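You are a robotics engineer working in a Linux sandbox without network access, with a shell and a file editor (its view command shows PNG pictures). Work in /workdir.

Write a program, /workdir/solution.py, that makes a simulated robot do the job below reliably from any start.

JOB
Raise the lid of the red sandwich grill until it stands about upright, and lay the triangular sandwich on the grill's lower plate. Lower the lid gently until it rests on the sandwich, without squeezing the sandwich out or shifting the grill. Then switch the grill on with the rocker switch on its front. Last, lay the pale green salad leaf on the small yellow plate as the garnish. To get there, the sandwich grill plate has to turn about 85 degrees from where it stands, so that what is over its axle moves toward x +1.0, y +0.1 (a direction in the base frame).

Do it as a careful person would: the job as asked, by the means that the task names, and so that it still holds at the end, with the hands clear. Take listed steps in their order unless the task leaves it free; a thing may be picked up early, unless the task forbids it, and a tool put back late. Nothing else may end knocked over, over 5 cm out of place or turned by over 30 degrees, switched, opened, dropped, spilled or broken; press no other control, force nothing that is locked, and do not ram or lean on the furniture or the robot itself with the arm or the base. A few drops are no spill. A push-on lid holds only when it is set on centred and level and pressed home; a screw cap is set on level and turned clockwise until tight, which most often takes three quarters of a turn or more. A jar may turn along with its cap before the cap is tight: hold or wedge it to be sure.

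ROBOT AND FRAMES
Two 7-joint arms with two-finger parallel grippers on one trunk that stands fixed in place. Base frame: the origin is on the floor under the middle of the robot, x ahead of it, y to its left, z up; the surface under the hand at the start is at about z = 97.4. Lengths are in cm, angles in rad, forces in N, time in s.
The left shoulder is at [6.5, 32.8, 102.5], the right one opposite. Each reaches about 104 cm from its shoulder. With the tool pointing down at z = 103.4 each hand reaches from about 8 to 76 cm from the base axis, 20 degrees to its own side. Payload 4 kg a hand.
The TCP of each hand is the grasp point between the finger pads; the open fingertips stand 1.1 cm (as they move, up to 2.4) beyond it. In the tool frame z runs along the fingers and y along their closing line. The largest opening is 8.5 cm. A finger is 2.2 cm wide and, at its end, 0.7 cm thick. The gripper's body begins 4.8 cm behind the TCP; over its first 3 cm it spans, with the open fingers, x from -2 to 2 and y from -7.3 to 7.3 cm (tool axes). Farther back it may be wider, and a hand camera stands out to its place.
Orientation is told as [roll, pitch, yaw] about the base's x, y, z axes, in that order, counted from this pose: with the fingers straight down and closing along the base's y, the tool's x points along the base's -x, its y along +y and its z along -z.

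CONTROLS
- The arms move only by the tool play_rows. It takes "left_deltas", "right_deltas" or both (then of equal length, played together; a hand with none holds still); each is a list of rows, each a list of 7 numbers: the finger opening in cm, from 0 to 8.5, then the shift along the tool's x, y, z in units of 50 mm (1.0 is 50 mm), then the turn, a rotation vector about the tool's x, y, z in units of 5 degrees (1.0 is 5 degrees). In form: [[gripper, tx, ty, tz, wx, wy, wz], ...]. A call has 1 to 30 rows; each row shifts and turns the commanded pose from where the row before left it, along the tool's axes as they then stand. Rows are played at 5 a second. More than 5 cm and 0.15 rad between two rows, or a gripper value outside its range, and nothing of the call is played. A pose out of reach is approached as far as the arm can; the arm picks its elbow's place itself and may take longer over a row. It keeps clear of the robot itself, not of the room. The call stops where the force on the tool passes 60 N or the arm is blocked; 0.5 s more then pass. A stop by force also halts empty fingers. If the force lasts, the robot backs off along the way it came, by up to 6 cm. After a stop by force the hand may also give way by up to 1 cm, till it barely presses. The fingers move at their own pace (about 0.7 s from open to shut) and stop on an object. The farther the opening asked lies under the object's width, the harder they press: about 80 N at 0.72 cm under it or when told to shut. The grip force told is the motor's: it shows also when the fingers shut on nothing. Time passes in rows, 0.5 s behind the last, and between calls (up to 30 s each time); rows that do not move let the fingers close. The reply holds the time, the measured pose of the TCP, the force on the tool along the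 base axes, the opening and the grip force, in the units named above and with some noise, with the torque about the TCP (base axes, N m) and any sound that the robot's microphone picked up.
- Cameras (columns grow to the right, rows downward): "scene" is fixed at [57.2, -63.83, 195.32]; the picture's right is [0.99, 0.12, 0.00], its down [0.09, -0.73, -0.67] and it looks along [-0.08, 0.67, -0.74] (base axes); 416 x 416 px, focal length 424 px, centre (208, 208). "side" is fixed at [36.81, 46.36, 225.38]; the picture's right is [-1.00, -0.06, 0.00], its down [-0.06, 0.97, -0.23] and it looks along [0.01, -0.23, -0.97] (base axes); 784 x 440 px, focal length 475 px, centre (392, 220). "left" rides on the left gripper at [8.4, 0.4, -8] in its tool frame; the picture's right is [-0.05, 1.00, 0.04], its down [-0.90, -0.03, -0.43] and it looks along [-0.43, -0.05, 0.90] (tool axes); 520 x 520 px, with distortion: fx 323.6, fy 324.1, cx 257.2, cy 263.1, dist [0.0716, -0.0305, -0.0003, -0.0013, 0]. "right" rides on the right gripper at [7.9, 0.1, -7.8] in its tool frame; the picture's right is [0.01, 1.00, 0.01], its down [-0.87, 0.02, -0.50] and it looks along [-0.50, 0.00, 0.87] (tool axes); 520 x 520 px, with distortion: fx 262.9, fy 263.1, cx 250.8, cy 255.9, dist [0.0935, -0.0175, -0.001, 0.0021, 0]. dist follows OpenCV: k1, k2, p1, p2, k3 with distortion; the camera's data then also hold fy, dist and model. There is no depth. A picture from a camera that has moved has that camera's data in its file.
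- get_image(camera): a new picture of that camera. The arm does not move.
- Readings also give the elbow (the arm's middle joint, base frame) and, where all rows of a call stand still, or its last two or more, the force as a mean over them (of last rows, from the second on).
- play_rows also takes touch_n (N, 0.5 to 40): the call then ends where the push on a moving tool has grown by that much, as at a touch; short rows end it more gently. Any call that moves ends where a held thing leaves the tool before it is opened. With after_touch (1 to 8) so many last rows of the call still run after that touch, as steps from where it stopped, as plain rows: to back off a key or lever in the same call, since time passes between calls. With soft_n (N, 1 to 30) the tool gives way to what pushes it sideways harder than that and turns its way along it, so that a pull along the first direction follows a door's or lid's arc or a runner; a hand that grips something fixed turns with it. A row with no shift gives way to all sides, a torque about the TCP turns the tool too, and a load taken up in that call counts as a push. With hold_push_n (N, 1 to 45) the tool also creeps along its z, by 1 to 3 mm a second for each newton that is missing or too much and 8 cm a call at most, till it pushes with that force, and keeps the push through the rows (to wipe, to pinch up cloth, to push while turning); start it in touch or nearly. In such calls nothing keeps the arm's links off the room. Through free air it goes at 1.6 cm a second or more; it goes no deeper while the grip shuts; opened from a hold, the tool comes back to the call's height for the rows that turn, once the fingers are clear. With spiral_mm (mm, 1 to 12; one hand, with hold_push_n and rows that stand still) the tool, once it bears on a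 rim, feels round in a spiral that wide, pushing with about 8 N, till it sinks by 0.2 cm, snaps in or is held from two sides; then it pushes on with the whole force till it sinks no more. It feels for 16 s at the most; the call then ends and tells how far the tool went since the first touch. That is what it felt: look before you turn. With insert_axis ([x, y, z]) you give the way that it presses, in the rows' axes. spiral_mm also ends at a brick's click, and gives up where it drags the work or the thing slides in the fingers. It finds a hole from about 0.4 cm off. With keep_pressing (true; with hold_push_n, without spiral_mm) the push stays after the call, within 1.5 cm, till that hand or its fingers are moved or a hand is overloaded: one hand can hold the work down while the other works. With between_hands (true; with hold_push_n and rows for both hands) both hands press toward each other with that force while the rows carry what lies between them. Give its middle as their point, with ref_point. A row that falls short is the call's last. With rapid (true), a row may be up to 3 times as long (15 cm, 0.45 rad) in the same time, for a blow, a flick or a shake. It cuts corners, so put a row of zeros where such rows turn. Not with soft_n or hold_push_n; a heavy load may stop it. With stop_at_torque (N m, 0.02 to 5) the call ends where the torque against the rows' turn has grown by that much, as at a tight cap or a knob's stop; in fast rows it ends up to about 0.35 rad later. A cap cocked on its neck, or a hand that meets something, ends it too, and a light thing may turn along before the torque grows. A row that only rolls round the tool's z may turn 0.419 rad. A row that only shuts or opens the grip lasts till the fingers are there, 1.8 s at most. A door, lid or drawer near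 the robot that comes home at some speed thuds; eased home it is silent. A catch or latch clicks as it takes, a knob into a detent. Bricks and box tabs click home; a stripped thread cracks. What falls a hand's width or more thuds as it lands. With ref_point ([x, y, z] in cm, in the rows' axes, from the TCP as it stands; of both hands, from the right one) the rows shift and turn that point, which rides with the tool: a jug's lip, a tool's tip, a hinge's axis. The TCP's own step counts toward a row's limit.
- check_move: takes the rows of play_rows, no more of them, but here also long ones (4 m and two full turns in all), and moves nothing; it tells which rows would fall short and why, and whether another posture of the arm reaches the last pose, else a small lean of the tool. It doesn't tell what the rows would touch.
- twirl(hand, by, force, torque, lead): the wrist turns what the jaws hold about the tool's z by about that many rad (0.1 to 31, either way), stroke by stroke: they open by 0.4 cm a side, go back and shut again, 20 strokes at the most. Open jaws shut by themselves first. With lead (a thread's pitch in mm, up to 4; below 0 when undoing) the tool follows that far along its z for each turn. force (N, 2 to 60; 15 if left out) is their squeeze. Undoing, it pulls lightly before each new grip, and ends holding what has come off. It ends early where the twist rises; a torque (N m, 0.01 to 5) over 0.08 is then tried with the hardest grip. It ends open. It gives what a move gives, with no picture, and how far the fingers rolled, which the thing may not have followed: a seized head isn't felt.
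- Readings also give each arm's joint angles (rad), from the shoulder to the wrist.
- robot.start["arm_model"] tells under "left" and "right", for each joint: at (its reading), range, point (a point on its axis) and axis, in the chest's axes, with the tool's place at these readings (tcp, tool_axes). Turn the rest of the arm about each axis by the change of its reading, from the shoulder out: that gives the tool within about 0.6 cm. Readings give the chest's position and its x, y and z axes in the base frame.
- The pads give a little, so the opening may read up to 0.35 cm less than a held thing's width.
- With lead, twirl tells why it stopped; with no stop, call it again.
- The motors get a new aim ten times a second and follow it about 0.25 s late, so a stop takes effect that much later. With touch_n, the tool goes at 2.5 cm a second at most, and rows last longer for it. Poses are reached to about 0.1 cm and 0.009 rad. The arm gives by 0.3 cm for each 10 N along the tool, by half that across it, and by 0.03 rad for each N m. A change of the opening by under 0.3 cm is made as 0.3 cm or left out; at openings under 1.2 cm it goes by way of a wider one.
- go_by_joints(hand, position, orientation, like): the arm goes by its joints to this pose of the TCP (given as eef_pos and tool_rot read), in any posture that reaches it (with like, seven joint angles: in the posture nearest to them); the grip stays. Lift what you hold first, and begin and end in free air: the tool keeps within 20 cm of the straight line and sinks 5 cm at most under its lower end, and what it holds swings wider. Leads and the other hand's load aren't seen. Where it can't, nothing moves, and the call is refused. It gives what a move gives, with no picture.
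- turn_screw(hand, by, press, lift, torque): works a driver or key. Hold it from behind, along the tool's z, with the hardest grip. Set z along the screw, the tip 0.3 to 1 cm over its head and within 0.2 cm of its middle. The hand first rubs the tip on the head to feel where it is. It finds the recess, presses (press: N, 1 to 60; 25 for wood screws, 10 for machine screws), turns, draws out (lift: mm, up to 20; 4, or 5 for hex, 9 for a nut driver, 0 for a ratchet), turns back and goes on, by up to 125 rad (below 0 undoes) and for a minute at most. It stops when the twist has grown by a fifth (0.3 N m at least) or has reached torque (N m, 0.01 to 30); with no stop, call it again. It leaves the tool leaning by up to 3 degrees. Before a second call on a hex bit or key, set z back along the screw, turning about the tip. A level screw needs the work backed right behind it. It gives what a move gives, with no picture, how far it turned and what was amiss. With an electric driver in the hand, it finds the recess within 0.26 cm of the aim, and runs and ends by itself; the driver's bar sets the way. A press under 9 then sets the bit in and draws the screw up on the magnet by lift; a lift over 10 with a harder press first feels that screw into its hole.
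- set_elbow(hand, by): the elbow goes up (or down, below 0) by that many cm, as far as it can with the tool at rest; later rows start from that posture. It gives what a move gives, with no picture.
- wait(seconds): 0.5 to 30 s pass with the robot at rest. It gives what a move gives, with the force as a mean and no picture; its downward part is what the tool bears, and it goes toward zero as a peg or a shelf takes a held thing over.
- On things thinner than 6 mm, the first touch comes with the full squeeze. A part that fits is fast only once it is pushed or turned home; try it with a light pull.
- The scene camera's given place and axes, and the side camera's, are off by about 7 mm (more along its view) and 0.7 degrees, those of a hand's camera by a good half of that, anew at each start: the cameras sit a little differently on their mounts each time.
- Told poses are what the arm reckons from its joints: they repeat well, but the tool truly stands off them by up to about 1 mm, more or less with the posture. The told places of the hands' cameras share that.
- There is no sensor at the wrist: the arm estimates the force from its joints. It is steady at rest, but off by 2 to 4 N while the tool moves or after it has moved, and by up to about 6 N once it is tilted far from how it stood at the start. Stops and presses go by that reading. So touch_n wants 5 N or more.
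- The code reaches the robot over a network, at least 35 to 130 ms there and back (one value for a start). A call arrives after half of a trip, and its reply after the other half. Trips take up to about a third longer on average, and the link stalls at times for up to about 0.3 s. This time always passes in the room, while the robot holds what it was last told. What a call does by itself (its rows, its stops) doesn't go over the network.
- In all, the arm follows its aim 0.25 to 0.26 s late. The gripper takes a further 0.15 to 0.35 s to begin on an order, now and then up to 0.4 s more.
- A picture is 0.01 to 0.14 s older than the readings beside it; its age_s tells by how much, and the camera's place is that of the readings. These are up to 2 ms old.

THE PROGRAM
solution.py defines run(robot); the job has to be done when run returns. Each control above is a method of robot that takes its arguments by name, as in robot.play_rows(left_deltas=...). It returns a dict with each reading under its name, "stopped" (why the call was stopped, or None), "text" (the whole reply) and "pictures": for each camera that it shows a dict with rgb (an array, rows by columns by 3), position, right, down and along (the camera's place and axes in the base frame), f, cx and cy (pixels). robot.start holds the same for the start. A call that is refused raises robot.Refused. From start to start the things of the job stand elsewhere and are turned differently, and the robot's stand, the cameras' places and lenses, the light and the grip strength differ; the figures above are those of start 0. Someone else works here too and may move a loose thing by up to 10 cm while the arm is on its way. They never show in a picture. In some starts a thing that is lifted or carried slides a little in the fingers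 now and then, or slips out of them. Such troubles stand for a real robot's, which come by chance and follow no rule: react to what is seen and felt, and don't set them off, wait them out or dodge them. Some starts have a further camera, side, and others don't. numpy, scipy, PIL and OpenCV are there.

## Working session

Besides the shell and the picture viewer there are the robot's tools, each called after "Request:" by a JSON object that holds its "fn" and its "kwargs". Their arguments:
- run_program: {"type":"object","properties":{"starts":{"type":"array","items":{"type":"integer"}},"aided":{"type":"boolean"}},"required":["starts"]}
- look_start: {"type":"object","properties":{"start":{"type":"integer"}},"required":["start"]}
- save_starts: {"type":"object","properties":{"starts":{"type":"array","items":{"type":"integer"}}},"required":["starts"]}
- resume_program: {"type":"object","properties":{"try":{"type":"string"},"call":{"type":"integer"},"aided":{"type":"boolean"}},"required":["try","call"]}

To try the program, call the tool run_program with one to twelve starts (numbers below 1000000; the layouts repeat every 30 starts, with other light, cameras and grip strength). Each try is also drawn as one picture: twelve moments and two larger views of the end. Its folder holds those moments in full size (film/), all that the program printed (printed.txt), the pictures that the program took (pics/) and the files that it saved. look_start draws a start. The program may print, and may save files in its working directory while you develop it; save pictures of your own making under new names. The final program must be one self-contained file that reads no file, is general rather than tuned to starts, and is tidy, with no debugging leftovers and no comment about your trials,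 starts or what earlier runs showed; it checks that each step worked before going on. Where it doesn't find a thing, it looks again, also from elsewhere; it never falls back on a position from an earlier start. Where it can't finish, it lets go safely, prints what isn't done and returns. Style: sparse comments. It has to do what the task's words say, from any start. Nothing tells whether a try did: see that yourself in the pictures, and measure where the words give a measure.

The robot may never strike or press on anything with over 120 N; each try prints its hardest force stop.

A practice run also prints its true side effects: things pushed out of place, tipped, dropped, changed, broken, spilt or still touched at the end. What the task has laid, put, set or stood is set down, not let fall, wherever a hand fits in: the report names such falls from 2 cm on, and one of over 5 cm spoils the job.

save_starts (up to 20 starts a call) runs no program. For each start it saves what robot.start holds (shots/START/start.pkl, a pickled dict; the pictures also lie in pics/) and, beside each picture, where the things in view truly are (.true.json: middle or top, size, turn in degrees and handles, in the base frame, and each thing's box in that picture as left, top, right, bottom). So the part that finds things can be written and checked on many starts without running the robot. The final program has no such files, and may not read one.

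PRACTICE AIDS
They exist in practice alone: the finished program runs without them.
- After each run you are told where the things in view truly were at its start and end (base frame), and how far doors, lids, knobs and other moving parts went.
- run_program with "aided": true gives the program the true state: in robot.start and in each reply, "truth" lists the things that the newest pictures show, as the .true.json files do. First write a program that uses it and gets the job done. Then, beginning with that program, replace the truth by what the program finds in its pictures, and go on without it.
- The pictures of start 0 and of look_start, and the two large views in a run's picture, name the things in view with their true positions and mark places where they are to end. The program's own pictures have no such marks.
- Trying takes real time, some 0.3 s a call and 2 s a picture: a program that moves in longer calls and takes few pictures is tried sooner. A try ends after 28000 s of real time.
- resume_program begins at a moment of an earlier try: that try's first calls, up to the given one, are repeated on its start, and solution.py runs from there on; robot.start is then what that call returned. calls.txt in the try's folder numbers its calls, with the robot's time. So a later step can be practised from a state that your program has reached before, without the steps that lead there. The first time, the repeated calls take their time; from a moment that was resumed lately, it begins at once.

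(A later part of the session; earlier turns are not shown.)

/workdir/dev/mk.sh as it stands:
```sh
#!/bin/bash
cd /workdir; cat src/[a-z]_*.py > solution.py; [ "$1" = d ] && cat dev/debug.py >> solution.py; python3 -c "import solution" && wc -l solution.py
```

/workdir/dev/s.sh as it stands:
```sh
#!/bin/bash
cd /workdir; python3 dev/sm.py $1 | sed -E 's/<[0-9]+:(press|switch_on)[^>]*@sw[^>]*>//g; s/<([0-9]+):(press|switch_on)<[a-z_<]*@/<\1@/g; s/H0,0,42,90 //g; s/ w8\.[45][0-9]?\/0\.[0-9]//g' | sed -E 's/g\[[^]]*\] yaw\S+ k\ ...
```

Request:
{"fn": "run_program", "kwargs": {"starts": [116,117,118,119,120,121,122,123,124,125,126,127], "aided": true}}

```text
start 116: the program ran to its end; ended at 264 s after 153 calls; force stops 0; side effects: none; picture: runs/042_start116/film.png
truly, at the start (base frame, cm): sandwich grill plate middle [65.0, 5.2, 106.5], turned to -0.0 degrees (shut 0.0, open 100.0); sandwich middle [38.1, 28.0, 99.0], turned -92.0 degrees; sandwich grill switch middle [52.6, -6.1, 99.6], turned to -7.0 degrees (shut -7.0, open 7.0); endive leaf middle [40.7, 1.0, 97.4], turned 82.0 degrees; used plate middle [36.4, -25.0, 97.7], turned -116.0 degrees; rice cooker heat dial middle [52.2, -34.7, 102.2], turned to 210.0 degrees (shut 210.0, open 0.0); rice cup middle [43.4, -46.8, 101.2], turned -77.0 degrees; toaster oven temperature dial middle [55.4, 39.3, 117.1], turned to 0.0 degrees (shut 0.0, open 270.0); toaster oven timer dial middle [55.4, 39.3, 106.6], turned to 0.0 degrees (shut 0.0, open 270.0); rice cooker lid middle [66.0, -35.1, 119.5], turned -92.0 degrees; rice cooker middle [66.0, -35.1, 106.7], turned -92.0 degrees; toaster oven door middle [57.6, 62.6, 111.9], turned to -0.0 degrees (shut 0.0, open 88.0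); can cupboard drawer middle [50.1, 23.1, 81.3], slid to 0.0 (shut 0.0, open 43.3); bread roll middle [39.0, 67.1, 99.1]; popping corn cup middle [49.2, -66.1, 101.2], turned -61.0 degrees; sandwich grill middle [67.5, 5.1, 100.2], turned -92.0 degrees
truly, at the end (base frame, cm): sandwich grill plate middle [65.9, 5.2, 109.6], turned to 12.2 degrees (shut 0.0, open 100.0); sandwich middle [63.2, 4.1, 105.0]; sandwich grill switch middle [52.6, -6.1, 99.6], turned to 7.0 degrees (shut -7.0, open 7.0); endive leaf middle [36.6, -24.8, 98.2], turned 36.0 degrees; used plate middle [36.4, -25.0, 97.7], turned -116.0 degrees; toaster oven temperature dial middle [55.4, 39.3, 117.1], turned to 0.0 degrees (shut 0.0, open 270.0); rice cooker heat dial middle [52.2, -34.7, 102.2], turned to 210.0 degrees (shut 210.0, open 0.0); toaster oven timer dial middle [55.4, 39.3, 106.6], turned to 0.0 degrees (shut 0.0, open 270.0); rice cup middle [43.4, -46.8, 101.2], turned -77.0 degrees; rice cooker lid middle [66.0, -35.1, 119.5], turned -92.0 degrees; rice cooker middle [66.0, -35.1, 106.7], turned -92.0 degrees; toaster oven door middle [57.6, 62.6, 111.9], turned to -0.0 degrees (shut 0.0, open 88.0); can cupboard drawer middle [50.1, 23.1, 81.3], slid to 0.0 (shut 0.0, open 43.3); popping corn cup middle [49.2, -66.1, 101.2], turned -61.0 degrees; bread roll middle [39.1, 67.0, 99.5], turned -35.0 degrees; sandwich grill middle [67.5, 5.1, 100.2], turned -92.0 degrees
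truly, parts that move: sandwich grill plate turns from 0 (shut) to 100 (open) degrees: -0 at the start, -0 to 100 on the way, 12.2 at the end; sandwich grill switch turns from -7 (shut) to 7 (open) degrees: -7 at the start, -7 to 7 on the way, 7 at the end; rice cooker heat dial turns from 210 (shut) to 0 (open) degrees: 210 at the start, 210 to 210 on the way, 210 at the end; toaster oven temperature dial turns from 0 (shut) to 270 (open) degrees: 0 at the start, 0 to 0 on the way, 0 at the end; toaster oven timer dial turns from 0 (shut) to 270 (open) degrees: 0 at the start, 0 to 0 on the way, 0 at the end; toaster oven door turns from 0 (shut) to 88 (open) degrees: -0 at the start, -0 to -0 on the way, -0 at the end; can cupboard drawer slides from 0 (shut) to 433 (open) mm: 0 at the start, 0 to 0 on the way, 0 at the end

start 117: the program ran to its end; ended at 236 s after 136 calls; force stops 0; side effects: none; picture: runs/042_start117/film.png
truly, at the start (base frame, cm): sandwich grill plate middle [66.1, 6.6, 97.2], turned to -0.0 degrees (shut 0.0, open 100.0); sandwich middle [37.8, 7.4, 90.4], turned 79.0 degrees; sandwich grill switch middle [54.9, -3.9, 90.9], turned to -7.0 degrees (shut -7.0, open 7.0); endive leaf middle [41.4, -7.2, 88.9], turned -53.0 degrees; used plate middle [40.4, -27.6, 89.2], turned -85.0 degrees; toaster oven temperature dial middle [56.7, 37.6, 106.9], turned to 0.0 degrees (shut 0.0, open 270.0); rice cup middle [38.8, -45.7, 92.4], turned -138.0 degrees; toaster oven timer dial middle [56.7, 37.6, 97.3], turned to 0.0 degrees (shut 0.0, open 270.0); rice cooker heat dial middle [55.0, -30.0, 93.3], turned to 210.0 degrees (shut 210.0, open 0.0); rice cooker lid middle [67.6, -30.1, 109.1], turned -91.0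 degrees; popping corn cup middle [53.4, -50.5, 92.4], turned -131.0 degrees; bread roll middle [39.1, 58.6, 90.5]; toaster oven door middle [58.3, 58.9, 102.1], turned to -0.0 degrees (shut 0.0, open 88.0); rice cooker middle [67.7, -30.1, 97.4], turned -91.0 degrees; can cupboard drawer middle [52.1, 22.7, 74.2], slid to -0.0 (shut 0.0, open 39.5)
truly, at the end (base frame, cm): sandwich grill plate middle [66.8, 6.6, 100.0], turned to 11.9 degrees (shut 0.0, open 100.0); sandwich middle [65.3, 7.8, 95.7]; sandwich grill switch middle [55.0, -3.9, 90.9], turned to 7.0 degrees (shut -7.0, open 7.0); endive leaf middle [40.5, -28.2, 89.7], turned -172.0 degrees; used plate middle [40.4, -27.6, 89.2], turned -85.0 degrees; toaster oven temperature dial middle [56.7, 37.6, 106.9], turned to 0.0 degrees (shut 0.0, open 270.0); toaster oven timer dial middle [56.7, 37.6, 97.3], turned to 0.0 degrees (shut 0.0, open 270.0); rice cooker lid middle [67.6, -30.1, 109.1], turned -91.0 degrees; rice cooker heat dial middle [55.0, -30.0, 93.3], turned to 210.0 degrees (shut 210.0, open 0.0); rice cup middle [38.8, -45.7, 92.4], turned -138.0 degrees; popping corn cup middle [53.4, -50.5, 92.4], turned -131.0 degrees; rice cooker middle [67.7, -30.1, 97.4], turned -91.0 degrees; toaster oven door middle [58.3, 58.9, 102.1], turned to -0.0 degrees (shut 0.0, open 88.0)
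truly, parts that move: sandwich grill plate turns from 0 (shut) to 100 (open) degrees: -0 at the start, -0 to 100 on the way, 11.9 at the end; sandwich grill switch turns from -7 (shut) to 7 (open) degrees: -7 at the start, -7 to 7 on the way, 7 at the end; toaster oven temperature dial turns from 0 (shut) to 270 (open) degrees: 0 at the start, 0 to 0 on the way, 0 at the end; toaster oven timer dial turns from 0 (shut) to 270 (open) degrees: 0 at the start, 0 to 0 on the way, 0 at the end; rice cooker heat dial turns from 210 (shut) to 0 (open) degrees: 210 at the start, 210 to 210 on the way, 210 at the end; toaster oven door turns from 0 (shut) to 88 (open) degrees: -0 at the start, -0 to -0 on the way, -0 at the end; can cupboard drawer slides from 0 (shut) to 395 (open) mm: -0 at the start, -0 to -0 on the way, -0 at the end; pan cupboard drawer slides from 0 (shut) to 395 (open) mm: 0 at the start, 0 to 0 on the way, 0 at the end

start 118: the program ran to its end; ended at 289 s after 164 calls; force stops 0; side effects: none; picture: runs/042_start118/film.png
truly, at the start (base frame, cm): sandwich grill plate middle [62.5, 4.8, 94.4], turned to -0.0 degrees (shut 0.0, open 100.0); sandwich middle [43.9, 21.0, 87.7], turned -19.0 degrees; sandwich grill switch middle [51.2, -5.0, 88.2], turned to -7.0 degrees (shut -7.0, open 7.0); endive leaf middle [36.9, 4.2, 86.3], turned 19.0 degrees; used plate middle [38.2, -22.6, 86.6], turned -134.0 degrees; toaster oven temperature dial middle [54.6, 35.3, 103.8], turned to 0.0 degrees (shut 0.0, open 270.0); rice cup middle [34.0, -40.4, 89.6], turned -132.0 degrees; toaster oven timer dial middle [54.6, 35.3, 94.5], turned to 0.0 degrees (shut 0.0, open 270.0); rice cooker heat dial middle [50.3, -30.4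, 90.5], turned to 210.0 degrees (shut 210.0, open 0.0); rice cooker lid middle [62.5, -31.1, 105.9], turned -93.0 degrees; rice cooker middle [62.5, -31.1, 94.6], turned -93.0 degrees; toaster oven door middle [57.0, 56.0, 99.1], turned to -0.0 degrees (shut 0.0, open 88.0); bread roll middle [45.5, 54.3, 87.8]; popping corn cup middle [52.4, -54.4, 89.6], turned -36.0 degrees; can cupboard drawer middle [49.5, 21.1, 71.9], slid to 0.0 (shut 0.0, open 38.5)
truly, at the end (base frame, cm): sandwich grill plate middle [63.2, 4.8, 97.0], turned to 11.7 degrees (shut 0.0, open 100.0); sandwich middle [61.8, 3.7, 92.9]; sandwich grill switch middle [51.2, -5.0, 88.2], turned to 7.0 degrees (shut -7.0, open 7.0); endive leaf middle [36.7, -21.9, 87.1], turned 6.0 degrees; used plate middle [38.2, -22.6, 86.6], turned -134.0 degrees; toaster oven temperature dial middle [54.6, 35.3, 103.8], turned to 0.0 degrees (shut 0.0, open 270.0); rice cooker lid middle [62.5, -31.1, 105.9], turned -93.0 degrees; toaster oven timer dial middle [54.6, 35.3, 94.5], turned to 0.0 degrees (shut 0.0, open 270.0); rice cooker heat dial middle [50.3, -30.4, 90.5], turned to 210.0 degrees (shut 210.0, open 0.0); rice cup middle [34.0, -40.4, 89.6], turned -132.0 degrees; rice cooker middle [62.5, -31.1, 94.6], turned -93.0 degrees; grocery carton middle [66.2, -12.8, 142.3], turned -90.0 degrees; toaster oven door middle [57.0, 56.0, 99.1], turned to -0.0 degrees (shut 0.0, open 88.0); bread roll middle [45.4, 54.2, 88.2], turned -149.0 degrees; popping corn cup middle [52.4, -54.4, 89.6], turned -36.0 degrees
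truly, parts that move: sandwich grill plate turns from 0 (shut) to 100 (open) degrees: -0 at the start, -0 to 100 on the way, 11.7 at the end; sandwich grill switch turns from -7 (shut) to 7 (open) degrees: -7 at the start, -7 to 7 on the way, 7 at the end; toaster oven temperature dial turns from 0 (shut) to 270 (open) degrees: 0 at the start, 0 to 0 on the way, 0 at the end; toaster oven timer dial turns from 0 (shut) to 270 (open) degrees: 0 at the start, 0 to 0 on the way, 0 at the end; rice cooker heat dial turns from 210 (shut) to 0 (open) degrees: 210 at the start, 210 to 210 on the way, 210 at the end; toaster oven door turns from 0 (shut) to 88 (open) degrees: -0 at the start, -0 to -0 on the way, -0 at the end; can cupboard drawer slides from 0 (shut) to 385 (open) mm: 0 at the start, 0 to 0 on the way, 0 at the end

start 119: the program ran to its end; ended at 273 s after 161 calls; force stops 0; side effects: none; picture: runs/042_start119/film.png
truly, at the start (base frame, cm): sandwich grill plate middle [72.0, 5.9, 109.7], turned to -0.0 degrees (shut 0.0, open 100.0); sandwich middle [47.0, 32.6, 102.1], turned -26.0 degrees; sandwich grill switch middle [58.8, -5.0, 102.7], turned to -7.0 degrees (shut -7.0, open 7.0); endive leaf middle [46.6, 3.2, 100.4], turned 38.0 degrees; used plate middle [42.3, -21.6, 100.8], turned 34.0 degrees; rice cup middle [44.4, -39.9, 104.3], turned -108.0 degrees; rice cooker heat dial middle [56.9, -34.1, 105.3], turned to 210.0 degrees (shut 210.0, open 0.0); toaster oven timer dial middle [63.9, 41.0, 109.8], turned to 0.0 degrees (shut 0.0, open 270.0); toaster oven temperature dial middle [63.9, 41.0, 120.5], turned to 0.0 degrees (shut 0.0, open 270.0); popping corn cup middle [56.5, -56.7, 104.3], turned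 -87.0 degrees; rice cooker middle [71.0, -35.2, 110.0], turned -94.0 degrees; rice cooker lid middle [71.0, -35.2, 122.9], turned -94.0 degrees; can cupboard drawer middle [57.7, 24.9, 84.1], slid to 0.0 (shut 0.0, open 44.1); toaster oven door middle [67.3, 64.6, 115.2], turned to -0.0 degrees (shut 0.0, open 88.0); bread roll middle [50.1, 74.0, 102.2]
truly, at the end (base frame, cm): sandwich grill plate middle [72.9, 5.8, 113.1], turned to 12.9 degrees (shut 0.0, open 100.0); sandwich middle [71.0, 4.7, 108.1]; sandwich grill switch middle [58.8, -5.0, 102.7], turned to 7.0 degrees (shut -7.0, open 7.0); endive leaf middle [42.3, -21.1, 101.3], turned 15.0 degrees; used plate middle [42.3, -21.6, 100.8], turned 34.0 degrees; rice cup middle [44.4, -39.9, 104.3], turned -108.0 degrees; rice cooker heat dial middle [56.9, -34.1, 105.3], turned to 210.0 degrees (shut 210.0, open 0.0); toaster oven temperature dial middle [63.9, 41.0, 120.5], turned to 0.0 degrees (shut 0.0, open 270.0); toaster oven timer dial middle [63.9, 41.0, 109.8], turned to 0.0 degrees (shut 0.0, open 270.0); rice cooker lid middle [71.0, -35.2, 122.9], turned -94.0 degrees; rice cooker middle [71.0, -35.2, 110.0], turned -94.0 degrees; popping corn cup middle [56.5, -56.7, 104.3], turned -87.0 degrees; can cupboard drawer middle [57.7, 24.9, 84.1], slid to 0.0 (shut 0.0, open 44.1)
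truly, parts that move: sandwich grill plate turns from 0 (shut) to 100 (open) degrees: -0 at the start, -0 to 100 on the way, 12.9 at the end; sandwich grill switch turns from -7 (shut) to 7 (open) degrees: -7 at the start, -7 to 7 on the way, 7 at the end; rice cooker heat dial turns from 210 (shut) to 0 (open) degrees: 210 at the start, 210 to 210 on the way, 210 at the end; toaster oven timer dial turns from 0 (shut) to 270 (open) degrees: 0 at the start, 0 to 0 on the way, 0 at the end; toaster oven temperature dial turns from 0 (shut) to 270 (open) degrees: 0 at the start, 0 to 0 on the way, 0 at the end; can cupboard drawer slides from 0 (shut) to 441 (open) mm: 0 at the start, 0 to 0 on the way, 0 at the end; toaster oven door turns from 0 (shut) to 88 (open) degrees: -0 at the start, -0 to -0 on the way, -0 at the end

start 120: the program ran to its end; ended at 229 s after 130 calls; force stops 0; side effects: none; picture: runs/042_start120/film.png
truly, at the start (base frame, cm): sandwich grill plate middle [69.9, 21.1, 107.4], turned to -0.0 degrees (shut 0.0, open 100.0); sandwich middle [37.3, 52.9, 99.8], turned 25.0 degrees; endive leaf middle [42.8, 7.4, 98.2], turned -138.0 degrees; used plate middle [47.8, -14.9, 98.5], turned -123.0 degrees; rice cup middle [50.2, -32.4, 102.0], turned -136.0 degrees; toaster oven temperature dial middle [56.3, 54.0, 118.0], turned to 0.0 degrees (shut 0.0, open 270.0); toaster oven timer dial middle [56.3, 54.0, 107.4], turned to 0.0 degrees (shut 0.0, open 270.0); rice cooker heat dial middle [61.8, -20.4, 103.0], turned to 210.0 degrees (shut 210.0, open 0.0); can cupboard drawer middle [52.8, 37.2, 82.0], slid to 0.0 (shut 0.0, open 43.6); popping corn cup middle [68.8, -43.3, 102.0], turned -52.0 degrees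; sandwich grill middle [72.4, 21.3, 101.0], turned -85.0 degrees; rice cooker lid middle [75.7, -19.2, 120.4], turned -85.0 degrees; rice cooker middle [75.7, -19.2, 107.6], turned -85.0 degrees
truly, at the end (base frame, cm): sandwich grill plate middle [70.8, 21.1, 110.7], turned to 13.0 degrees (shut 0.0, open 100.0); sandwich middle [70.1, 19.9, 105.7]; sandwich grill switch middle [58.9, 8.3, 100.4], turned to 7.0 degrees (shut -7.0, open 7.0); endive leaf middle [47.8, -15.1, 98.9], turned -141.0 degrees; used plate middle [47.8, -14.9, 98.5], turned -123.0 degrees; rice cup middle [50.2, -32.4, 102.0], turned -136.0 degrees; toaster oven temperature dial middle [56.3, 54.0, 118.0], turned to 0.0 degrees (shut 0.0, open 270.0); rice cooker heat dial middle [61.8, -20.4, 103.0], turned to 210.0 degrees (shut 210.0, open 0.0); toaster oven timer dial middle [56.3, 54.0, 107.4], turned to 0.0 degrees (shut 0.0, open 270.0); popping corn cup middle [68.8, -43.3, 102.0], turned -52.0 degrees; rice cooker lid middle [75.7, -19.2, 120.4], turned -85.0 degrees; sandwich grill middle [72.4, 21.3, 101.0], turned -85.0 degrees; rice cooker middle [75.7, -19.2, 107.6], turned -85.0 degrees; can cupboard drawer middle [52.8, 37.2, 82.0], slid to 0.0 (shut 0.0, open 43.6)
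truly, parts that move: sandwich grill plate turns from 0 (shut) to 100 (open) degrees: -0 at the start, -0 to 100 on the way, 13 at the end; toaster oven temperature dial turns from 0 (shut) to 270 (open) degrees: 0 at the start, 0 to 0 on the way, 0 at the end; toaster oven timer dial turns from 0 (shut) to 270 (open) degrees: 0 at the start, 0 to 0 on the way, 0 at the end; rice cooker heat dial turns from 210 (shut) to 0 (open) degrees: 210 at the start, 210 to 210 on the way, 210 at the end; can cupboard drawer slides from 0 (shut) to 436 (open) mm: 0 at the start, 0 to 0 on the way, 0 at the end; sandwich grill switch turns from -7 (shut) to 7 (open) degrees: -7 at the start, -7 to 7 on the way, 7 at the end; toaster oven door turns from 0 (shut) to 88 (open) degrees: -0 at the start, -0 to -0 on the way, -0 at the end

start 121: the program ran to its end; ended at 289 s after 167 calls; force stops 0; side effects: none; picture: runs/042_start121/film.png
truly, at the start (base frame, cm): sandwich grill plate middle [63.6, 11.9, 104.5], turned to -0.0 degrees (shut 0.0, open 100.0); sandwich middle [38.9, 21.6, 97.1], turned -18.0 degrees; sandwich grill switch middle [51.5, 0.7, 97.7], turned to -7.0 degrees (shut -7.0, open 7.0); endive leaf middle [44.0, 8.2, 95.5], turned 55.0 degrees; used plate middle [37.9, -14.9, 95.8], turned -125.0 degrees; rice cup middle [32.2, -36.7, 99.2], turned -68.0 degrees; rice cooker heat dial middle [51.4, -27.5, 100.2], turned to 210.0 degrees (shut 210.0, open 0.0); toaster oven temperature dial middle [53.8, 45.4, 114.9], turned to 0.0 degrees (shut 0.0, open 270.0); toaster oven timer dial middle [53.8, 45.4, 104.5], turned to 0.0 degrees (shut 0.0, open 270.0); rice cooker lid middle [65.0, -27.8, 117.2], turned -91.0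 degrees; rice cooker middle [65.0, -27.8, 104.7], turned -91.0 degrees; popping corn cup middle [54.5, -56.0, 99.2], turned -45.0 degrees; can cupboard drawer middle [48.7, 29.5, 79.6], slid to 0.0 (shut 0.0, open 42.6); bread roll middle [41.8, 66.3, 97.2]; sandwich grill middle [66.1, 11.9, 98.3], turned -91.0 degrees; toaster oven door middle [55.8, 68.4, 109.7], turned to -0.0 degrees (shut 0.0, open 88.0)
truly, at the end (base frame, cm): sandwich grill plate middle [64.5, 11.9, 107.6], turned to 12.5 degrees (shut 0.0, open 100.0); sandwich middle [62.7, 10.6, 102.9]; sandwich grill switch middle [51.5, 0.7, 97.6], turned to 7.0 degrees (shut -7.0, open 7.0); endive leaf middle [37.4, -14.7, 96.3], turned 40.0 degrees; used plate middle [37.9, -14.9, 95.8], turned -125.0 degrees; toaster oven temperature dial middle [53.8, 45.4, 114.9], turned to 0.0 degrees (shut 0.0, open 270.0); rice cup middle [32.2, -36.7, 99.2], turned -68.0 degrees; rice cooker heat dial middle [51.4, -27.5, 100.2], turned to 210.0 degrees (shut 210.0, open 0.0); rice cooker lid middle [65.0, -27.8, 117.2], turned -91.0 degrees; toaster oven timer dial middle [53.8, 45.4, 104.5], turned to 0.0 degrees (shut 0.0, open 270.0); rice cooker middle [65.0, -27.8, 104.7], turned -91.0 degrees; popping corn cup middle [54.5, -56.0, 99.2], turned -45.0 degrees; sandwich grill middle [66.1, 11.9, 98.3], turned -91.0 degrees; can cupboard drawer middle [48.7, 29.5, 79.6], slid to 0.0 (shut 0.0, open 42.6); bread roll middle [41.9, 66.2, 97.6], turned -53.0 degrees; toaster oven door middle [55.8, 68.4, 109.7], turned to -0.0 degrees (shut 0.0, open 88.0)
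truly, parts that move: sandwich grill plate turns from 0 (shut) to 100 (open) degrees: -0 at the start, -0 to 100 on the way, 12.5 at the end; sandwich grill switch turns from -7 (shut) to 7 (open) degrees: -7 at the start, -7 to 7 on the way, 7 at the end; rice cooker heat dial turns from 210 (shut) to 0 (open) degrees: 210 at the start, 210 to 210 on the way, 210 at the end; toaster oven temperature dial turns from 0 (shut) to 270 (open) degrees: 0 at the start, 0 to 0 on the way, 0 at the end; toaster oven timer dial turns from 0 (shut) to 270 (open) degrees: 0 at the start, 0 to 0 on the way, 0 at the end; can cupboard drawer slides from 0 (shut) to 426 (open) mm: 0 at the start, 0 to 0 on the way, 0 at the end; toaster oven door turns from 0 (shut) to 88 (open) degrees: -0 at the start, -0 to -0 on the way, -0 at the end

start 122: the program ran to its end; ended at 242 s after 131 calls; force stops 0; side effects: none; picture: runs/042_start122/film.png
truly, at the start (base frame, cm): sandwich grill plate middle [68.9, 4.4, 95.4], turned to -0.0 degrees (shut 0.0, open 100.0); sandwich middle [42.4, 36.7, 88.8], turned 106.0 degrees; sandwich grill switch middle [57.8, -5.5, 89.3], turned to -7.0 degrees (shut -7.0, open 7.0); endive leaf middle [43.5, 6.1, 87.3], turned 97.0 degrees; used plate middle [42.9, -18.6, 87.6], turned 15.0 degrees; rice cup middle [43.3, -39.0, 90.7], turned -134.0 degrees; toaster oven temperature dial middle [60.5, 34.7, 104.8], turned to 0.0 degrees (shut 0.0, open 270.0); toaster oven timer dial middle [60.5, 34.7, 95.5], turned to 0.0 degrees (shut 0.0, open 270.0); rice cooker heat dial middle [57.3, -30.9, 91.6], turned to 210.0 degrees (shut 210.0, open 0.0); rice cooker lid middle [69.6, -31.3, 106.9], turned -92.0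 degrees; popping corn cup middle [51.0, -57.2, 90.7], turned -90.0 degrees; toaster oven door middle [62.6, 55.3, 100.2], turned to -0.0 degrees (shut 0.0, open 88.0); rice cooker middle [69.6, -31.3, 95.6], turned -92.0 degrees; bread roll middle [44.4, 62.5, 88.9]
truly, at the end (base frame, cm): sandwich grill plate middle [69.6, 4.4, 98.0], turned to 11.5 degrees (shut 0.0, open 100.0); sandwich middle [67.9, 5.5, 93.9]; sandwich grill switch middle [57.8, -5.5, 89.3], turned to 7.0 degrees (shut -7.0, open 7.0); endive leaf middle [42.8, -18.5, 88.1], turned 52.0 degrees; used plate middle [42.9, -18.6, 87.6], turned 15.0 degrees; toaster oven temperature dial middle [60.5, 34.7, 104.8], turned to 0.0 degrees (shut 0.0, open 270.0); rice cup middle [43.3, -39.0, 90.7], turned -134.0 degrees; toaster oven timer dial middle [60.5, 34.7, 95.5], turned to 0.0 degrees (shut 0.0, open 270.0); rice cooker lid middle [69.6, -31.3, 106.9], turned -92.0 degrees; rice cooker heat dial middle [57.3, -30.9, 91.6], turned to 210.0 degrees (shut 210.0, open 0.0); toaster oven door middle [62.6, 55.3, 100.2], turned to -0.0 degrees (shut 0.0, open 88.0); rice cooker middle [69.6, -31.3, 95.6], turned -92.0 degrees; popping corn cup middle [51.0, -57.2, 90.7], turned -90.0 degrees
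truly, parts that move: sandwich grill plate turns from 0 (shut) to 100 (open) degrees: -0 at the start, -0 to 100 on the way, 11.5 at the end; sandwich grill switch turns from -7 (shut) to 7 (open) degrees: -7 at the start, -7 to 7 on the way, 7 at the end; toaster oven temperature dial turns from 0 (shut) to 270 (open) degrees: 0 at the start, 0 to 0 on the way, 0 at the end; toaster oven timer dial turns from 0 (shut) to 270 (open) degrees: 0 at the start, 0 to 0 on the way, 0 at the end; rice cooker heat dial turns from 210 (shut) to 0 (open) degrees: 210 at the start, 210 to 210 on the way, 210 at the end; toaster oven door turns from 0 (shut) to 88 (open) degrees: -0 at the start, -0 to -0 on the way, -0 at the end; can cupboard drawer slides from 0 (shut) to 384 (open) mm: 0 at the start, 0 to 0 on the way, 0 at the end

start 123: the program ran to its end; ended at 317 s after 199 calls; force stops 0; side effects: none; picture: runs/042_start123/film.png
truly, at the start (base frame, cm): sandwich grill plate middle [60.8, 19.5, 95.2], turned to -0.0 degrees (shut 0.0, open 100.0); sandwich middle [33.0, 13.1, 88.5], turned -109.0 degrees; sandwich grill switch middle [51.0, 8.1, 89.0], turned to -7.0 degrees (shut -7.0, open 7.0); endive leaf middle [36.2, 3.6, 87.0], turned -103.0 degrees; used plate middle [39.8, -14.1, 87.4], turned -98.0 degrees; toaster oven temperature dial middle [48.5, 48.6, 104.6], turned to 0.0 degrees (shut 0.0, open 270.0); rice cup middle [43.9, -35.4, 90.4], turned -63.0 degrees; toaster oven timer dial middle [48.5, 48.6, 95.2], turned to 0.0 degrees (shut 0.0, open 270.0); rice cooker heat dial middle [53.8, -17.3, 91.3], turned to 210.0 degrees (shut 210.0, open 0.0); popping corn cup middle [58.8, -41.0, 90.4], turned -142.0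 degrees; rice cooker lid middle [66.1, -16.1, 106.7], turned -85.0 degrees; sandwich grill middle [63.0, 19.7, 89.6], turned -85.0 degrees; rice cooker middle [66.1, -16.1, 95.4], turned -85.0 degrees; popcorn bowl middle [60.1, -55.7, 90.3], turned -116.0 degrees; toaster oven door middle [47.9, 69.5, 100.0], turned to -0.0 degrees (shut 0.0, open 88.0); can cupboard drawer middle [45.6, 33.8, 72.7], slid to 0.0 (shut 0.0, open 38.6)
truly, at the end (base frame, cm): sandwich grill plate middle [61.7, 19.7, 97.8], turned to 11.6 degrees (shut 0.0, open 100.0); sandwich middle [60.3, 20.8, 93.7]; sandwich grill switch middle [51.4, 8.1, 89.0], turned to 7.0 degrees (shut -7.0, open 7.0); endive leaf middle [39.8, -14.3, 87.8], turned -150.0 degrees; used plate middle [39.8, -14.1, 87.4], turned -98.0 degrees; toaster oven temperature dial middle [48.5, 48.6, 104.6], turned to 0.0 degrees (shut 0.0, open 270.0); rice cup middle [43.9, -35.4, 90.4], turned -63.0 degrees; toaster oven timer dial middle [48.5, 48.6, 95.2], turned to 0.0 degrees (shut 0.0, open 270.0); rice cooker lid middle [66.1, -16.1, 106.7], turned -85.0 degrees; rice cooker heat dial middle [53.8, -17.3, 91.3], turned to 210.0 degrees (shut 210.0, open 0.0); popping corn cup middle [58.8, -41.0, 90.4], turned -142.0 degrees; sandwich grill middle [63.2, 19.9, 89.6], turned -84.0 degrees; rice cooker middle [66.1, -16.1, 95.4], turned -85.0 degrees
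truly, parts that move: sandwich grill plate turns from 0 (shut) to 100 (open) degrees: -0 at the start, -0 to 100 on the way, 11.6 at the end; sandwich grill switch turns from -7 (shut) to 7 (open) degrees: -7 at the start, -7 to 7 on the way, 7 at the end; toaster oven temperature dial turns from 0 (shut) to 270 (open) degrees: 0 at the start, 0 to 0 on the way, 0 at the end; toaster oven timer dial turns from 0 (shut) to 270 (open) degrees: 0 at the start, 0 to 0 on the way, 0 at the end; rice cooker heat dial turns from 210 (shut) to 0 (open) degrees: 210 at the start, 210 to 210 on the way, 210 at the end; toaster oven door turns from 0 (shut) to 88 (open) degrees: -0 at the start, -0 to -0 on the way, -0 at the end; can cupboard drawer slides from 0 (shut) to 386 (open) mm: 0 at the start, 0 to 0 on the way, 0 at the end; pan cupboard drawer slides from 0 (shut) to 386 (open) mm: 0 at the start, 0 to 0 on the way, 0 at the end

start 124: the program ran to its end; ended at 226 s after 132 calls; force stops 0; side effects: none; picture: runs/042_start124/film.png
truly, at the start (base frame, cm): sandwich grill plate middle [66.6, 10.2, 106.0], turned to -0.0 degrees (shut 0.0, open 100.0); sandwich middle [42.3, 24.3, 98.5], turned -102.0 degrees; endive leaf middle [38.0, -0.5, 96.8], turned -82.0 degrees; used plate middle [37.5, -20.0, 97.2], turned 3.0 degrees; rice cup middle [43.8, -37.5, 100.6], turned -46.0 degrees; rice cooker heat dial middle [52.8, -29.4, 101.6], turned to 210.0 degrees (shut 210.0, open 0.0); toaster oven temperature dial middle [57.7, 44.4, 116.5], turned to 0.0 degrees (shut 0.0, open 270.0); toaster oven timer dial middle [57.7, 44.4, 106.0], turned to 0.0 degrees (shut 0.0, open 270.0); popping corn cup middle [45.2, -57.8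, 100.6], turned -139.0 degrees; rice cooker lid middle [66.6, -30.1, 118.9], turned -93.0 degrees; rice cooker middle [66.6, -30.1, 106.2], turned -93.0 degrees; can cupboard drawer middle [52.0, 28.4, 80.8], slid to 0.0 (shut 0.0, open 43.2); bread roll middle [42.0, 69.4, 98.6]; toaster oven door middle [60.4, 67.6, 111.3], turned to -0.0 degrees (shut 0.0, open 88.0); sandwich grill middle [69.0, 10.1, 99.7], turned -93.0 degrees
truly, at the end (base frame, cm): sandwich grill plate middle [67.4, 10.1, 109.0], turned to 12.1 degrees (shut 0.0, open 100.0); sandwich middle [64.7, 9.4, 104.4]; sandwich grill switch middle [53.9, -0.8, 99.0], turned to 7.0 degrees (shut -7.0, open 7.0); endive leaf middle [37.9, -20.0, 97.6], turned -110.0 degrees; used plate middle [37.5, -20.0, 97.2], turned 3.0 degrees; rice cup middle [43.8, -37.5, 100.6], turned -46.0 degrees; toaster oven temperature dial middle [57.7, 44.4, 116.5], turned to 0.0 degrees (shut 0.0, open 270.0); rice cooker heat dial middle [52.8, -29.4, 101.6], turned to 210.0 degrees (shut 210.0, open 0.0); rice cooker lid middle [66.6, -30.1, 118.9], turned -93.0 degrees; toaster oven timer dial middle [57.7, 44.4, 106.0], turned to 0.0 degrees (shut 0.0, open 270.0); rice cooker middle [66.6, -30.1, 106.2], turned -93.0 degrees; popping corn cup middle [45.2, -57.8, 100.6], turned -139.0 degrees; sandwich grill middle [69.0, 10.1, 99.7], turned -93.0 degrees; can cupboard drawer middle [52.0, 28.4, 80.8], slid to 0.0 (shut 0.0, open 43.2)
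truly, parts that move: sandwich grill plate turns from 0 (shut) to 100 (open) degrees: -0 at the start, -0 to 100 on the way, 12.1 at the end; rice cooker heat dial turns from 210 (shut) to 0 (open) degrees: 210 at the start, 210 to 210 on the way, 210 at the end; toaster oven temperature dial turns from 0 (shut) to 270 (open) degrees: 0 at the start, 0 to 0 on the way, 0 at the end; toaster oven timer dial turns from 0 (shut) to 270 (open) degrees: 0 at the start, 0 to 0 on the way, 0 at the end; can cupboard drawer slides from 0 (shut) to 432 (open) mm: 0 at the start, 0 to 0 on the way, 0 at the end; toaster oven door turns from 0 (shut) to 88 (open) degrees: -0 at the start, -0 to -0 on the way, -0 at the end; sandwich grill switch turns from -7 (shut) to 7 (open) degrees: -7 at the start, -7 to 7 on the way, 7 at the end

start 125: the program ran to its end; ended at 231 s after 129 calls; force stops 0; side effects: none; picture: runs/042_start125/film.png
truly, at the start (base frame, cm): sandwich grill plate middle [65.2, 7.4, 94.1], turned to -0.0 degrees (shut 0.0, open 100.0); sandwich middle [42.8, 42.3, 87.5], turned 141.0 degrees; sandwich grill switch middle [54.0, -2.4, 88.0], turned to -7.0 degrees (shut -7.0, open 7.0); endive leaf middle [43.7, -1.0, 86.0], turned 44.0 degrees; used plate middle [41.1, -19.6, 86.3], turned 65.0 degrees; toaster oven temperature dial middle [57.3, 37.7, 103.4], turned to 0.0 degrees (shut 0.0, open 270.0); rice cup middle [37.6, -43.8, 89.4], turned -152.0 degrees; toaster oven timer dial middle [57.3, 37.7, 94.2], turned to 0.0 degrees (shut 0.0, open 270.0); rice cooker heat dial middle [53.1, -27.6, 90.3], turned to 210.0 degrees (shut 210.0, open 0.0); rice cooker lid middle [65.3, -28.3, 105.6], turned -93.0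 degrees; popping corn cup middle [49.7, -46.3, 89.4], turned -99.0 degrees; rice cooker middle [65.3, -28.3, 94.3], turned -93.0 degrees; toaster oven door middle [59.6, 58.2, 98.8], turned to -0.0 degrees (shut 0.0, open 88.0); bread roll middle [43.6, 60.0, 87.6]; popcorn bowl middle [50.5, -66.3, 89.3], turned -60.0 degrees; can cupboard drawer middle [52.3, 23.5, 71.8], slid to 0.0 (shut 0.0, open 38.2)
truly, at the end (base frame, cm): sandwich grill plate middle [65.8, 7.4, 96.7], turned to 11.6 degrees (shut 0.0, open 100.0); sandwich middle [64.8, 8.6, 92.6]; sandwich grill switch middle [54.0, -2.4, 88.0], turned to 7.0 degrees (shut -7.0, open 7.0); endive leaf middle [41.1, -19.5, 86.7], turned 43.0 degrees; used plate middle [41.1, -19.6, 86.3], turned 65.0 degrees; toaster oven temperature dial middle [57.3, 37.7, 103.4], turned to 0.0 degrees (shut 0.0, open 270.0); rice cooker lid middle [65.3, -28.3, 105.6], turned -93.0 degrees; toaster oven timer dial middle [57.3, 37.7, 94.2], turned to 0.0 degrees (shut 0.0, open 270.0); rice cooker heat dial middle [53.1, -27.6, 90.3], turned to 210.0 degrees (shut 210.0, open 0.0); rice cup middle [37.6, -43.8, 89.4], turned -152.0 degrees; popping corn cup middle [49.7, -46.3, 89.4], turned -99.0 degrees; rice cooker middle [65.3, -28.3, 94.3], turned -93.0 degrees; toaster oven door middle [59.6, 58.2, 98.8], turned to -0.0 degrees (shut 0.0, open 88.0)
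truly, parts that move: sandwich grill plate turns from 0 (shut) to 100 (open) degrees: -0 at the start, -0 to 100 on the way, 11.6 at the end; sandwich grill switch turns from -7 (shut) to 7 (open) degrees: -7 at the start, -7 to 7 on the way, 7 at the end; toaster oven temperature dial turns from 0 (shut) to 270 (open) degrees: 0 at the start, 0 to 0 on the way, 0 at the end; toaster oven timer dial turns from 0 (shut) to 270 (open) degrees: 0 at the start, 0 to 0 on the way, 0 at the end; rice cooker heat dial turns from 210 (shut) to 0 (open) degrees: 210 at the start, 210 to 210 on the way, 210 at the end; toaster oven door turns from 0 (shut) to 88 (open) degrees: -0 at the start, -0 to -0 on the way, -0 at the end; can cupboard drawer slides from 0 (shut) to 382 (open) mm: 0 at the start, 0 to 0 on the way, 0 at the end

start 126: the program ran to its end; ended at 246 s after 135 calls; force stops 0; side effects: none; picture: runs/042_start126/film.png
truly, at the start (base frame, cm): sandwich grill plate middle [62.0, 13.6, 94.4], turned to -0.0 degrees (shut 0.0, open 100.0); sandwich middle [36.9, 12.4, 87.8], turned 152.0 degrees; sandwich grill switch middle [51.5, 3.0, 88.3], turned to -7.0 degrees (shut -7.0, open 7.0); endive leaf middle [34.0, 1.5, 86.3], turned 119.0 degrees; used plate middle [39.6, -17.6, 86.6], turned -32.0 degrees; toaster oven temperature dial middle [51.9, 43.3, 103.8], turned to 0.0 degrees (shut 0.0, open 270.0); rice cup middle [39.6, -39.6, 89.7], turned -51.0 degrees; toaster oven timer dial middle [51.9, 43.3, 94.5], turned to 0.0 degrees (shut 0.0, open 270.0); rice cooker heat dial middle [52.4, -22.3, 90.6], turned to 210.0 degrees (shut 210.0, open 0.0); popping corn cup middle [49.2, -49.4, 89.7], turned -139.0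 degrees; rice cooker lid middle [64.7, -22.1, 105.9], turned -89.0 degrees; rice cooker middle [64.7, -22.1, 94.6], turned -89.0 degrees; toaster oven door middle [52.8, 64.0, 99.2], turned to -0.0 degrees (shut 0.0, open 88.0); sandwich grill middle [64.2, 13.6, 88.8], turned -89.0 degrees; can cupboard drawer middle [47.9, 28.8, 72.1], slid to 0.0 (shut 0.0, open 38.3); popcorn bowl middle [54.8, -64.3, 89.7], turned -120.0 degrees
truly, at the end (base frame, cm): sandwich grill plate middle [62.7, 13.6, 97.1], turned to 11.9 degrees (shut 0.0, open 100.0); sandwich middle [62.3, 12.7, 92.9]; sandwich grill switch middle [51.5, 3.0, 88.3], turned to 7.0 degrees (shut -7.0, open 7.0); endive leaf middle [39.7, -17.2, 87.0], turned 32.0 degrees; used plate middle [39.6, -17.6, 86.6], turned -32.0 degrees; toaster oven temperature dial middle [51.9, 43.3, 103.8], turned to 0.0 degrees (shut 0.0, open 270.0); rice cooker lid middle [64.7, -22.1, 105.9], turned -89.0 degrees; toaster oven timer dial middle [51.9, 43.3, 94.5], turned to 0.0 degrees (shut 0.0, open 270.0); rice cup middle [39.6, -39.6, 89.7], turned -51.0 degrees; rice cooker heat dial middle [52.4, -22.3, 90.6], turned to 210.0 degrees (shut 210.0, open 0.0); popping corn cup middle [49.2, -49.4, 89.7], turned -139.0 degrees; rice cooker middle [64.7, -22.1, 94.6], turned -89.0 degrees; toaster oven door middle [52.8, 64.0, 99.2], turned to -0.0 degrees (shut 0.0, open 88.0); sandwich grill middle [64.2, 13.6, 88.8], turned -89.0 degrees
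truly, parts that move: sandwich grill plate turns from 0 (shut) to 100 (open) degrees: -0 at the start, -0 to 100 on the way, 11.9 at the end; sandwich grill switch turns from -7 (shut) to 7 (open) degrees: -7 at the start, -7 to 7 on the way, 7 at the end; toaster oven temperature dial turns from 0 (shut) to 270 (open) degrees: 0 at the start, 0 to 0 on the way, 0 at the end; toaster oven timer dial turns from 0 (shut) to 270 (open) degrees: 0 at the start, 0 to 0 on the way, 0 at the end; rice cooker heat dial turns from 210 (shut) to 0 (open) degrees: 210 at the start, 210 to 210 on the way, 210 at the end; toaster oven door turns from 0 (shut) to 88 (open) degrees: -0 at the start, -0 to -0 on the way, -0 at the end; can cupboard drawer slides from 0 (shut) to 383 (open) mm: 0 at the start, 0 to 0 on the way, 0 at the end; pan cupboard drawer slides from 0 (shut) to 383 (open) mm: 0 at the start, 0 to 0 on the way, 0 at the end

start 127: the program ran to its end; ended at 259 s after 136 calls; force stops 0; side effects: none; picture: runs/042_start127/film.png
truly, at the start (base frame, cm): sandwich grill plate middle [66.1, 9.9, 93.9], turned to -0.0 degrees (shut 0.0, open 100.0); sandwich middle [46.1, 45.3, 87.3], turned -126.0 degrees; sandwich grill switch middle [54.8, 0.3, 87.8], turned to -7.0 degrees (shut -7.0, open 7.0); endive leaf middle [46.3, 11.9, 85.8], turned 113.0 degrees; used plate middle [39.7, -19.5, 86.0], turned -84.0 degrees; toaster oven temperature dial middle [58.5, 40.4, 103.2], turned to 0.0 degrees (shut 0.0, open 270.0); rice cup middle [44.1, -34.1, 89.2], turned -113.0 degrees; toaster oven timer dial middle [58.5, 40.4, 93.9], turned to 0.0 degrees (shut 0.0, open 270.0); rice cooker heat dial middle [53.6, -25.1,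 90.0], turned to 210.0 degrees (shut 210.0, open 0.0); popping corn cup middle [52.4, -41.7, 89.2], turned -37.0 degrees; rice cooker lid middle [65.8, -25.8, 105.4], turned -93.0 degrees; rice cooker middle [65.8, -25.8, 94.1], turned -93.0 degrees; bread roll middle [44.0, 61.5, 87.3]; toaster oven door middle [61.1, 61.0, 98.6], turned to -0.0 degrees (shut 0.0, open 88.0); popcorn bowl middle [52.9, -64.4, 89.2], turned -109.0 degrees; can cupboard drawer middle [53.3, 26.2, 71.5], slid to 0.0 (shut 0.0, open 38.4)
truly, at the end (base frame, cm): sandwich grill plate middle [66.8, 9.9, 96.5], turned to 11.7 degrees (shut 0.0, open 100.0); sandwich middle [65.7, 11.2, 92.4]; sandwich grill switch middle [54.8, 0.3, 87.7], turned to 7.0 degrees (shut -7.0, open 7.0); endive leaf middle [39.7, -19.4, 86.4], turned -36.0 degrees; used plate middle [39.7, -19.6, 86.0], turned -85.0 degrees; toaster oven temperature dial middle [58.5, 40.4, 103.2], turned to 0.0 degrees (shut 0.0, open 270.0); rice cooker lid middle [65.8, -25.8, 105.4], turned -93.0 degrees; rice cup middle [44.1, -34.1, 89.2], turned -113.0 degrees; rice cooker heat dial middle [53.6, -25.1, 90.0], turned to 210.0 degrees (shut 210.0, open 0.0); toaster oven timer dial middle [58.5, 40.4, 93.9], turned to 0.0 degrees (shut 0.0, open 270.0); popping corn cup middle [52.4, -41.7, 89.2], turned -37.0 degrees; rice cooker middle [65.8, -25.8, 94.1], turned -93.0 degrees
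truly, parts that move: sandwich grill plate turns from 0 (shut) to 100 (open) degrees: -0 at the start, -0 to 100 on the way, 11.7 at the end; sandwich grill switch turns from -7 (shut) to 7 (open) degrees: -7 at the start, -7 to 7 on the way, 7 at the end; toaster oven temperature dial turns from 0 (shut) to 270 (open) degrees: 0 at the start, 0 to 0 on the way, 0 at the end; toaster oven timer dial turns from 0 (shut) to 270 (open) degrees: 0 at the start, 0 to 0 on the way, 0 at the end; rice cooker heat dial turns from 210 (shut) to 0 (open) degrees: 210 at the start, 210 to 210 on the way, 210 at the end; toaster oven door turns from 0 (shut) to 88 (open) degrees: -0 at the start, -0 to -0 on the way, -0 at the end; can cupboard drawer slides from 0 (shut) to 384 (open) mm: 0 at the start, 0 to 0 on the way, 0 at the end; pan cupboard drawer slides from 0 (shut) to 384 (open) mm: 0 at the start, 0 to 0 on the way, 0 at the end
```

```bash
cd /workdir; dev/s.sh 042
```

```text
042_start116  m0.99 top97 bar0.8[0.6,1.2] sa:t20h-92w88 w6.79/3.7 top66 bar0.6[-0.4,1.1] L57 pr:t45h58w170 PT8 L231 le:t20h-8w352 no-pl le:t20h-9w351 no-pl 
    F ['8@49:swing<rais', '8@176:press<swit', '8@48:swing<rais'] qmax [1.1 0.7 1.1 2.1 2.  1.6 2. ] q6min 0.5
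042_start117  m0.99 top97 bar0.7[0.6,0.9] sa:t20h-101w79 w6.24/3.3 top66 bar0.8[-0.2,1.2] no-pl L47 pr:t50h65w171 PT18 L212 le:t20h37w217 J 
    F ['19@180:press<swit', '17@180:press<swit', '15@179:press<swit'] qmax [2.4 1.  2.2 2.1 2.2 1.7 1.9] q6min 0.4
042_start118  m0.98 top97 bar0.8[0.8,1.4] sa:t20h42w222 no-sa sa:t20h-19w161 w5.62/4.5 J top66 bar0.5[0.2,1.0] L55 pr:t50h67w170 PT2 L218 le:t0h0w288 
   !228 r grip<pinch_leaf<pick<garni SHORT stopped in row 3 (right hand): the held thing left the tool
    
   !230 r grip<pinch_leaf<pick<garni SHORT stopped in row 2 (right hand): the held thing left the tool @lf[37.0,4.6,86.7](18.0,5)
    
   !236 r travel<carry<serve<garnish SHORT stopped in row 4 (right hand): the held thing left the tool @lf[38.7,3.2,86.3](22.0,0)
    NOTHELD le:t20h-73w287 
   !263 r grip<pinch_leaf<pick<garni SHORT stopped in row 3 (right hand): the held thing left the tool @lf[38.9,3.5,86.4](17.0,0)
    <278:grip<garnish<_run_@lf[37.2,-22.1,87.1](10.0,3)> <282:travel<look<find<g@lf[36.7,-21.9,87.1](6.0,4)> 
    F ['10@50:swing<rais', '9@53:swing<rais', '8@51:swing<rais'] qmax [2.3 0.9 2.7 2.2 2.3 1.6 2.1] q6min -0.1
042_start119 no-sa  m0.98 H6,-8,42,90 top97 bar0.7[0.6,1.2] sa:t30h-26w154 w7.0/3.2 H6,-8,42,90 top66 bar0.4[-0.5,1.1] L39 pr:t45h51w167 PT2 L233 J le:t10h-52w308 
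   !209 r grip<pinch_leaf<pick<garni SHORT stopped in row 3 (right hand): the held thing left the tool @lf[46.6,4.0,100.7](25.0,0
    
   !213 r lift<pick<garnish<_run_cod SHORT stopped in row 3 (right hand): the held thing left the tool @lf[46.7,4.3,100.4](23.0,0
    NOTHELD le:t10h-73w287 
   !243 r grip<pinch_leaf<pick<garni SHORT stopped in row 3 (right hand): the held thing left the tool @lf[46.8,4.7,100.6](14.0,0
    J 
    F ['11@120:swing<let_', '9@209:grip<pinch', '8@117:swing<let_'] qmax [2.  0.8 2.8 2.1 1.  1.8 2. ] q6min 0.1
042_start120 no-sa  m0.98 top97 bar0.7[0.6,1.2] sa:t20h25w205 w6.76/4.5 J top66 bar0.6[-0.6,1.0] L62 pr:t45h65w177 PT3 L210 le:t10h-49w131 
    F ['11@128:swing<let_', '10@60:swing<rais', '9@47:swing<rais'] qmax [1.7 0.8 2.5 2.1 1.9 1.6 2.1] q6min -0.0
042_start121  m0.99 top97 bar0.7[0.1,1.0] J sa:t20h-18w162 w6.6/3.8 top66 bar0.5[-0.4,1.1] L69 pr:t45h74w175 PF2 L67 pr:t45h74w175 BRACE PT4 L232 J le:t30h-35w325 
    F ['8@48:swing<rais', '8@47:swing<rais', '8@46:swing<rais'] qmax [2.3 0.8 2.7 2.2 2.1 1.7 2. ] q6min -0.1
042_start122 no-sa  m0.99 top97 bar0.7[0.6,1.3] sa:t20h-74w106 w5.71/4.8 top67 bar0.6[0.1,1.5] L44 pr:t50h68w171 PT3 L253 J le:t30h7w187 
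   !217 r grip<pinch_leaf<pick<garni SHORT stopped in row 3 (right hand): the held thing left the tool @lf[43.3,6.2,87.4](96.0,0)
    
    F ['9@125:let_down<l', '9@122:swing<let_', '9@51:swing<rais'] qmax [2.7 0.8 2.5 2.1 2.3 1.6 2. ] q6min 0.5
042_start123  m0.99 H0,0,28,90 top97 bar0.7[0.7,1.1] sa:t30h71w71 no-sa sa:t20h65w245 w5.92/4.0 H0,0,28,90 top66 bar0.8[-0.3,1.3] L45 pr:t50h66w176 PF12 L43 pr:t50h66w176 BRACE <252@lid12.2>  <256@gr[63.2,19.9,89.6](-84.0,0)> <259@lid11.7> PT22 L203 le:t10h-13w167 
    F ['23@253:press<swit', '23@251:press<swit', '22@255:press<swit'] qmax [2.2 0.8 2.1 2.2 2.4 1.7 2.4] q6min -0.5
042_start124  m0.98 top97 bar0.8[0.8,2.1] J sa:t20h-102w78 w6.63/4.6 top66 bar0.3[-0.4,0.8] L44 pr:t45h62w170 PT4 L218 le:t20h8w188 
   !203 r grip<pinch_leaf<pick<garni SHORT stopped in row 3 (right hand): the held thing left the tool @lf[37.9,-0.5,97.0](-78.0,
    
    F ['13@60:swing<rais', '12@59:swing<rais', '11@58:swing<rais'] qmax [2.4 0.7 2.5 2.1 1.8 1.6 2.1] q6min 0.0
042_start125 no-sa  m0.98 top97 bar0.5[0.3,1.1] sa:t20h-39w141 w5.71/4.2 top66 bar0.7[-0.3,1.6] L48 pr:t50h67w170 PT3 L231 J le:t20h-46w314 
    F ['12@120:swing<let_', '8@50:swing<rais', '8@118:swing<let_'] qmax [2.6 0.7 2.5 2.2 2.4 1.6 1.9] q6min 0.6
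042_start126  m0.99 H0,0,28,90 top97 bar0.7[0.7,1.1] sa:t30h151w151 w6.03/3.1 J H0,0,28,90 top66 bar0.6[-0.3,1.0] L52 pr:t50h71w174 PT2 L242 le:t10h-29w331 
   !222 r grip<pinch_leaf<pick<garni SHORT stopped in row 3 (right hand): the held thing left the tool @lf[34.9,6.9,86.6](58.0,4)
    
    F ['9@49:swing<rais', '8@135:swing<let_', '7@136:swing<let_'] qmax [1.9 1.1 2.5 2.1 2.5 1.6 2. ] q6min -0.2
042_start127 no-sa  m0.98 H0,0,35,90 top97 bar0.2[-0.7,0.6] sa:t20h54w234 sa:t20h66w246 sa:t20h73w253 w5.91/3.6 J H0,0,35,90 top66 bar0.9[-0.7,1.2] L50 pr:t50h62w168 PT5 L225 J le:t30h23w23 
    F ['11@48:swing<rais', '10@49:swing<rais', '10@52:swing<rais'] qmax [2.5 0.8 2.6 2.2 2.5 1.6 2.1] q6min 0.4
```

```bash
cd /workdir; dev/mk.sh; python3 dev/smoke.py 2>&1 | tail -2; grep -n -i -E "truth|open\(|pickle|debug|print\(|TODO|start [0-9]|trial" solution.py; grep -c '#' solution.py; awk 'length>120' solution.py | wc -l; md5sum solution.py; tail -22 solution.py
```

```text
1348 solution.py
Stopped: the leaf did not get onto the plate. Not done: laying the leaf on the plate.
calls 168
1347:        print(f'Stopped: {reason}. Not done: {", ".join(name for name, _ in steps)}.')
21
0
949ed0fa9501c9909214fad995423438  solution.py
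    def withdraw(self):
        self.free_hands()
        for arm in (self.right, self.left):
            if self.grill is not None and norm(arm.p - self.rest_pose(arm)[0]) > 1:
                self.reach(arm, self.rest_pose(arm))


def run(robot):
    job = Job(robot)
    steps = [('raising the lid', job.raise_lid), ('laying the sandwich on the grill', job.load_sandwich),
             ('lowering the lid', job.lower_lid), ('switching the grill on', job.switch_on),
             ('laying the leaf on the plate', job.garnish)]
    try:
        job.get_ready(job.right)
        job.get_ready(job.left)
        job.find_grill()
        while steps:
            steps[0][1]()
            steps.pop(0)
    except (Failed, robot.Refused) as reason:
        print(f'Stopped: {reason}. Not done: {", ".join(name for name, _ in steps)}.')
    job.withdraw()
```

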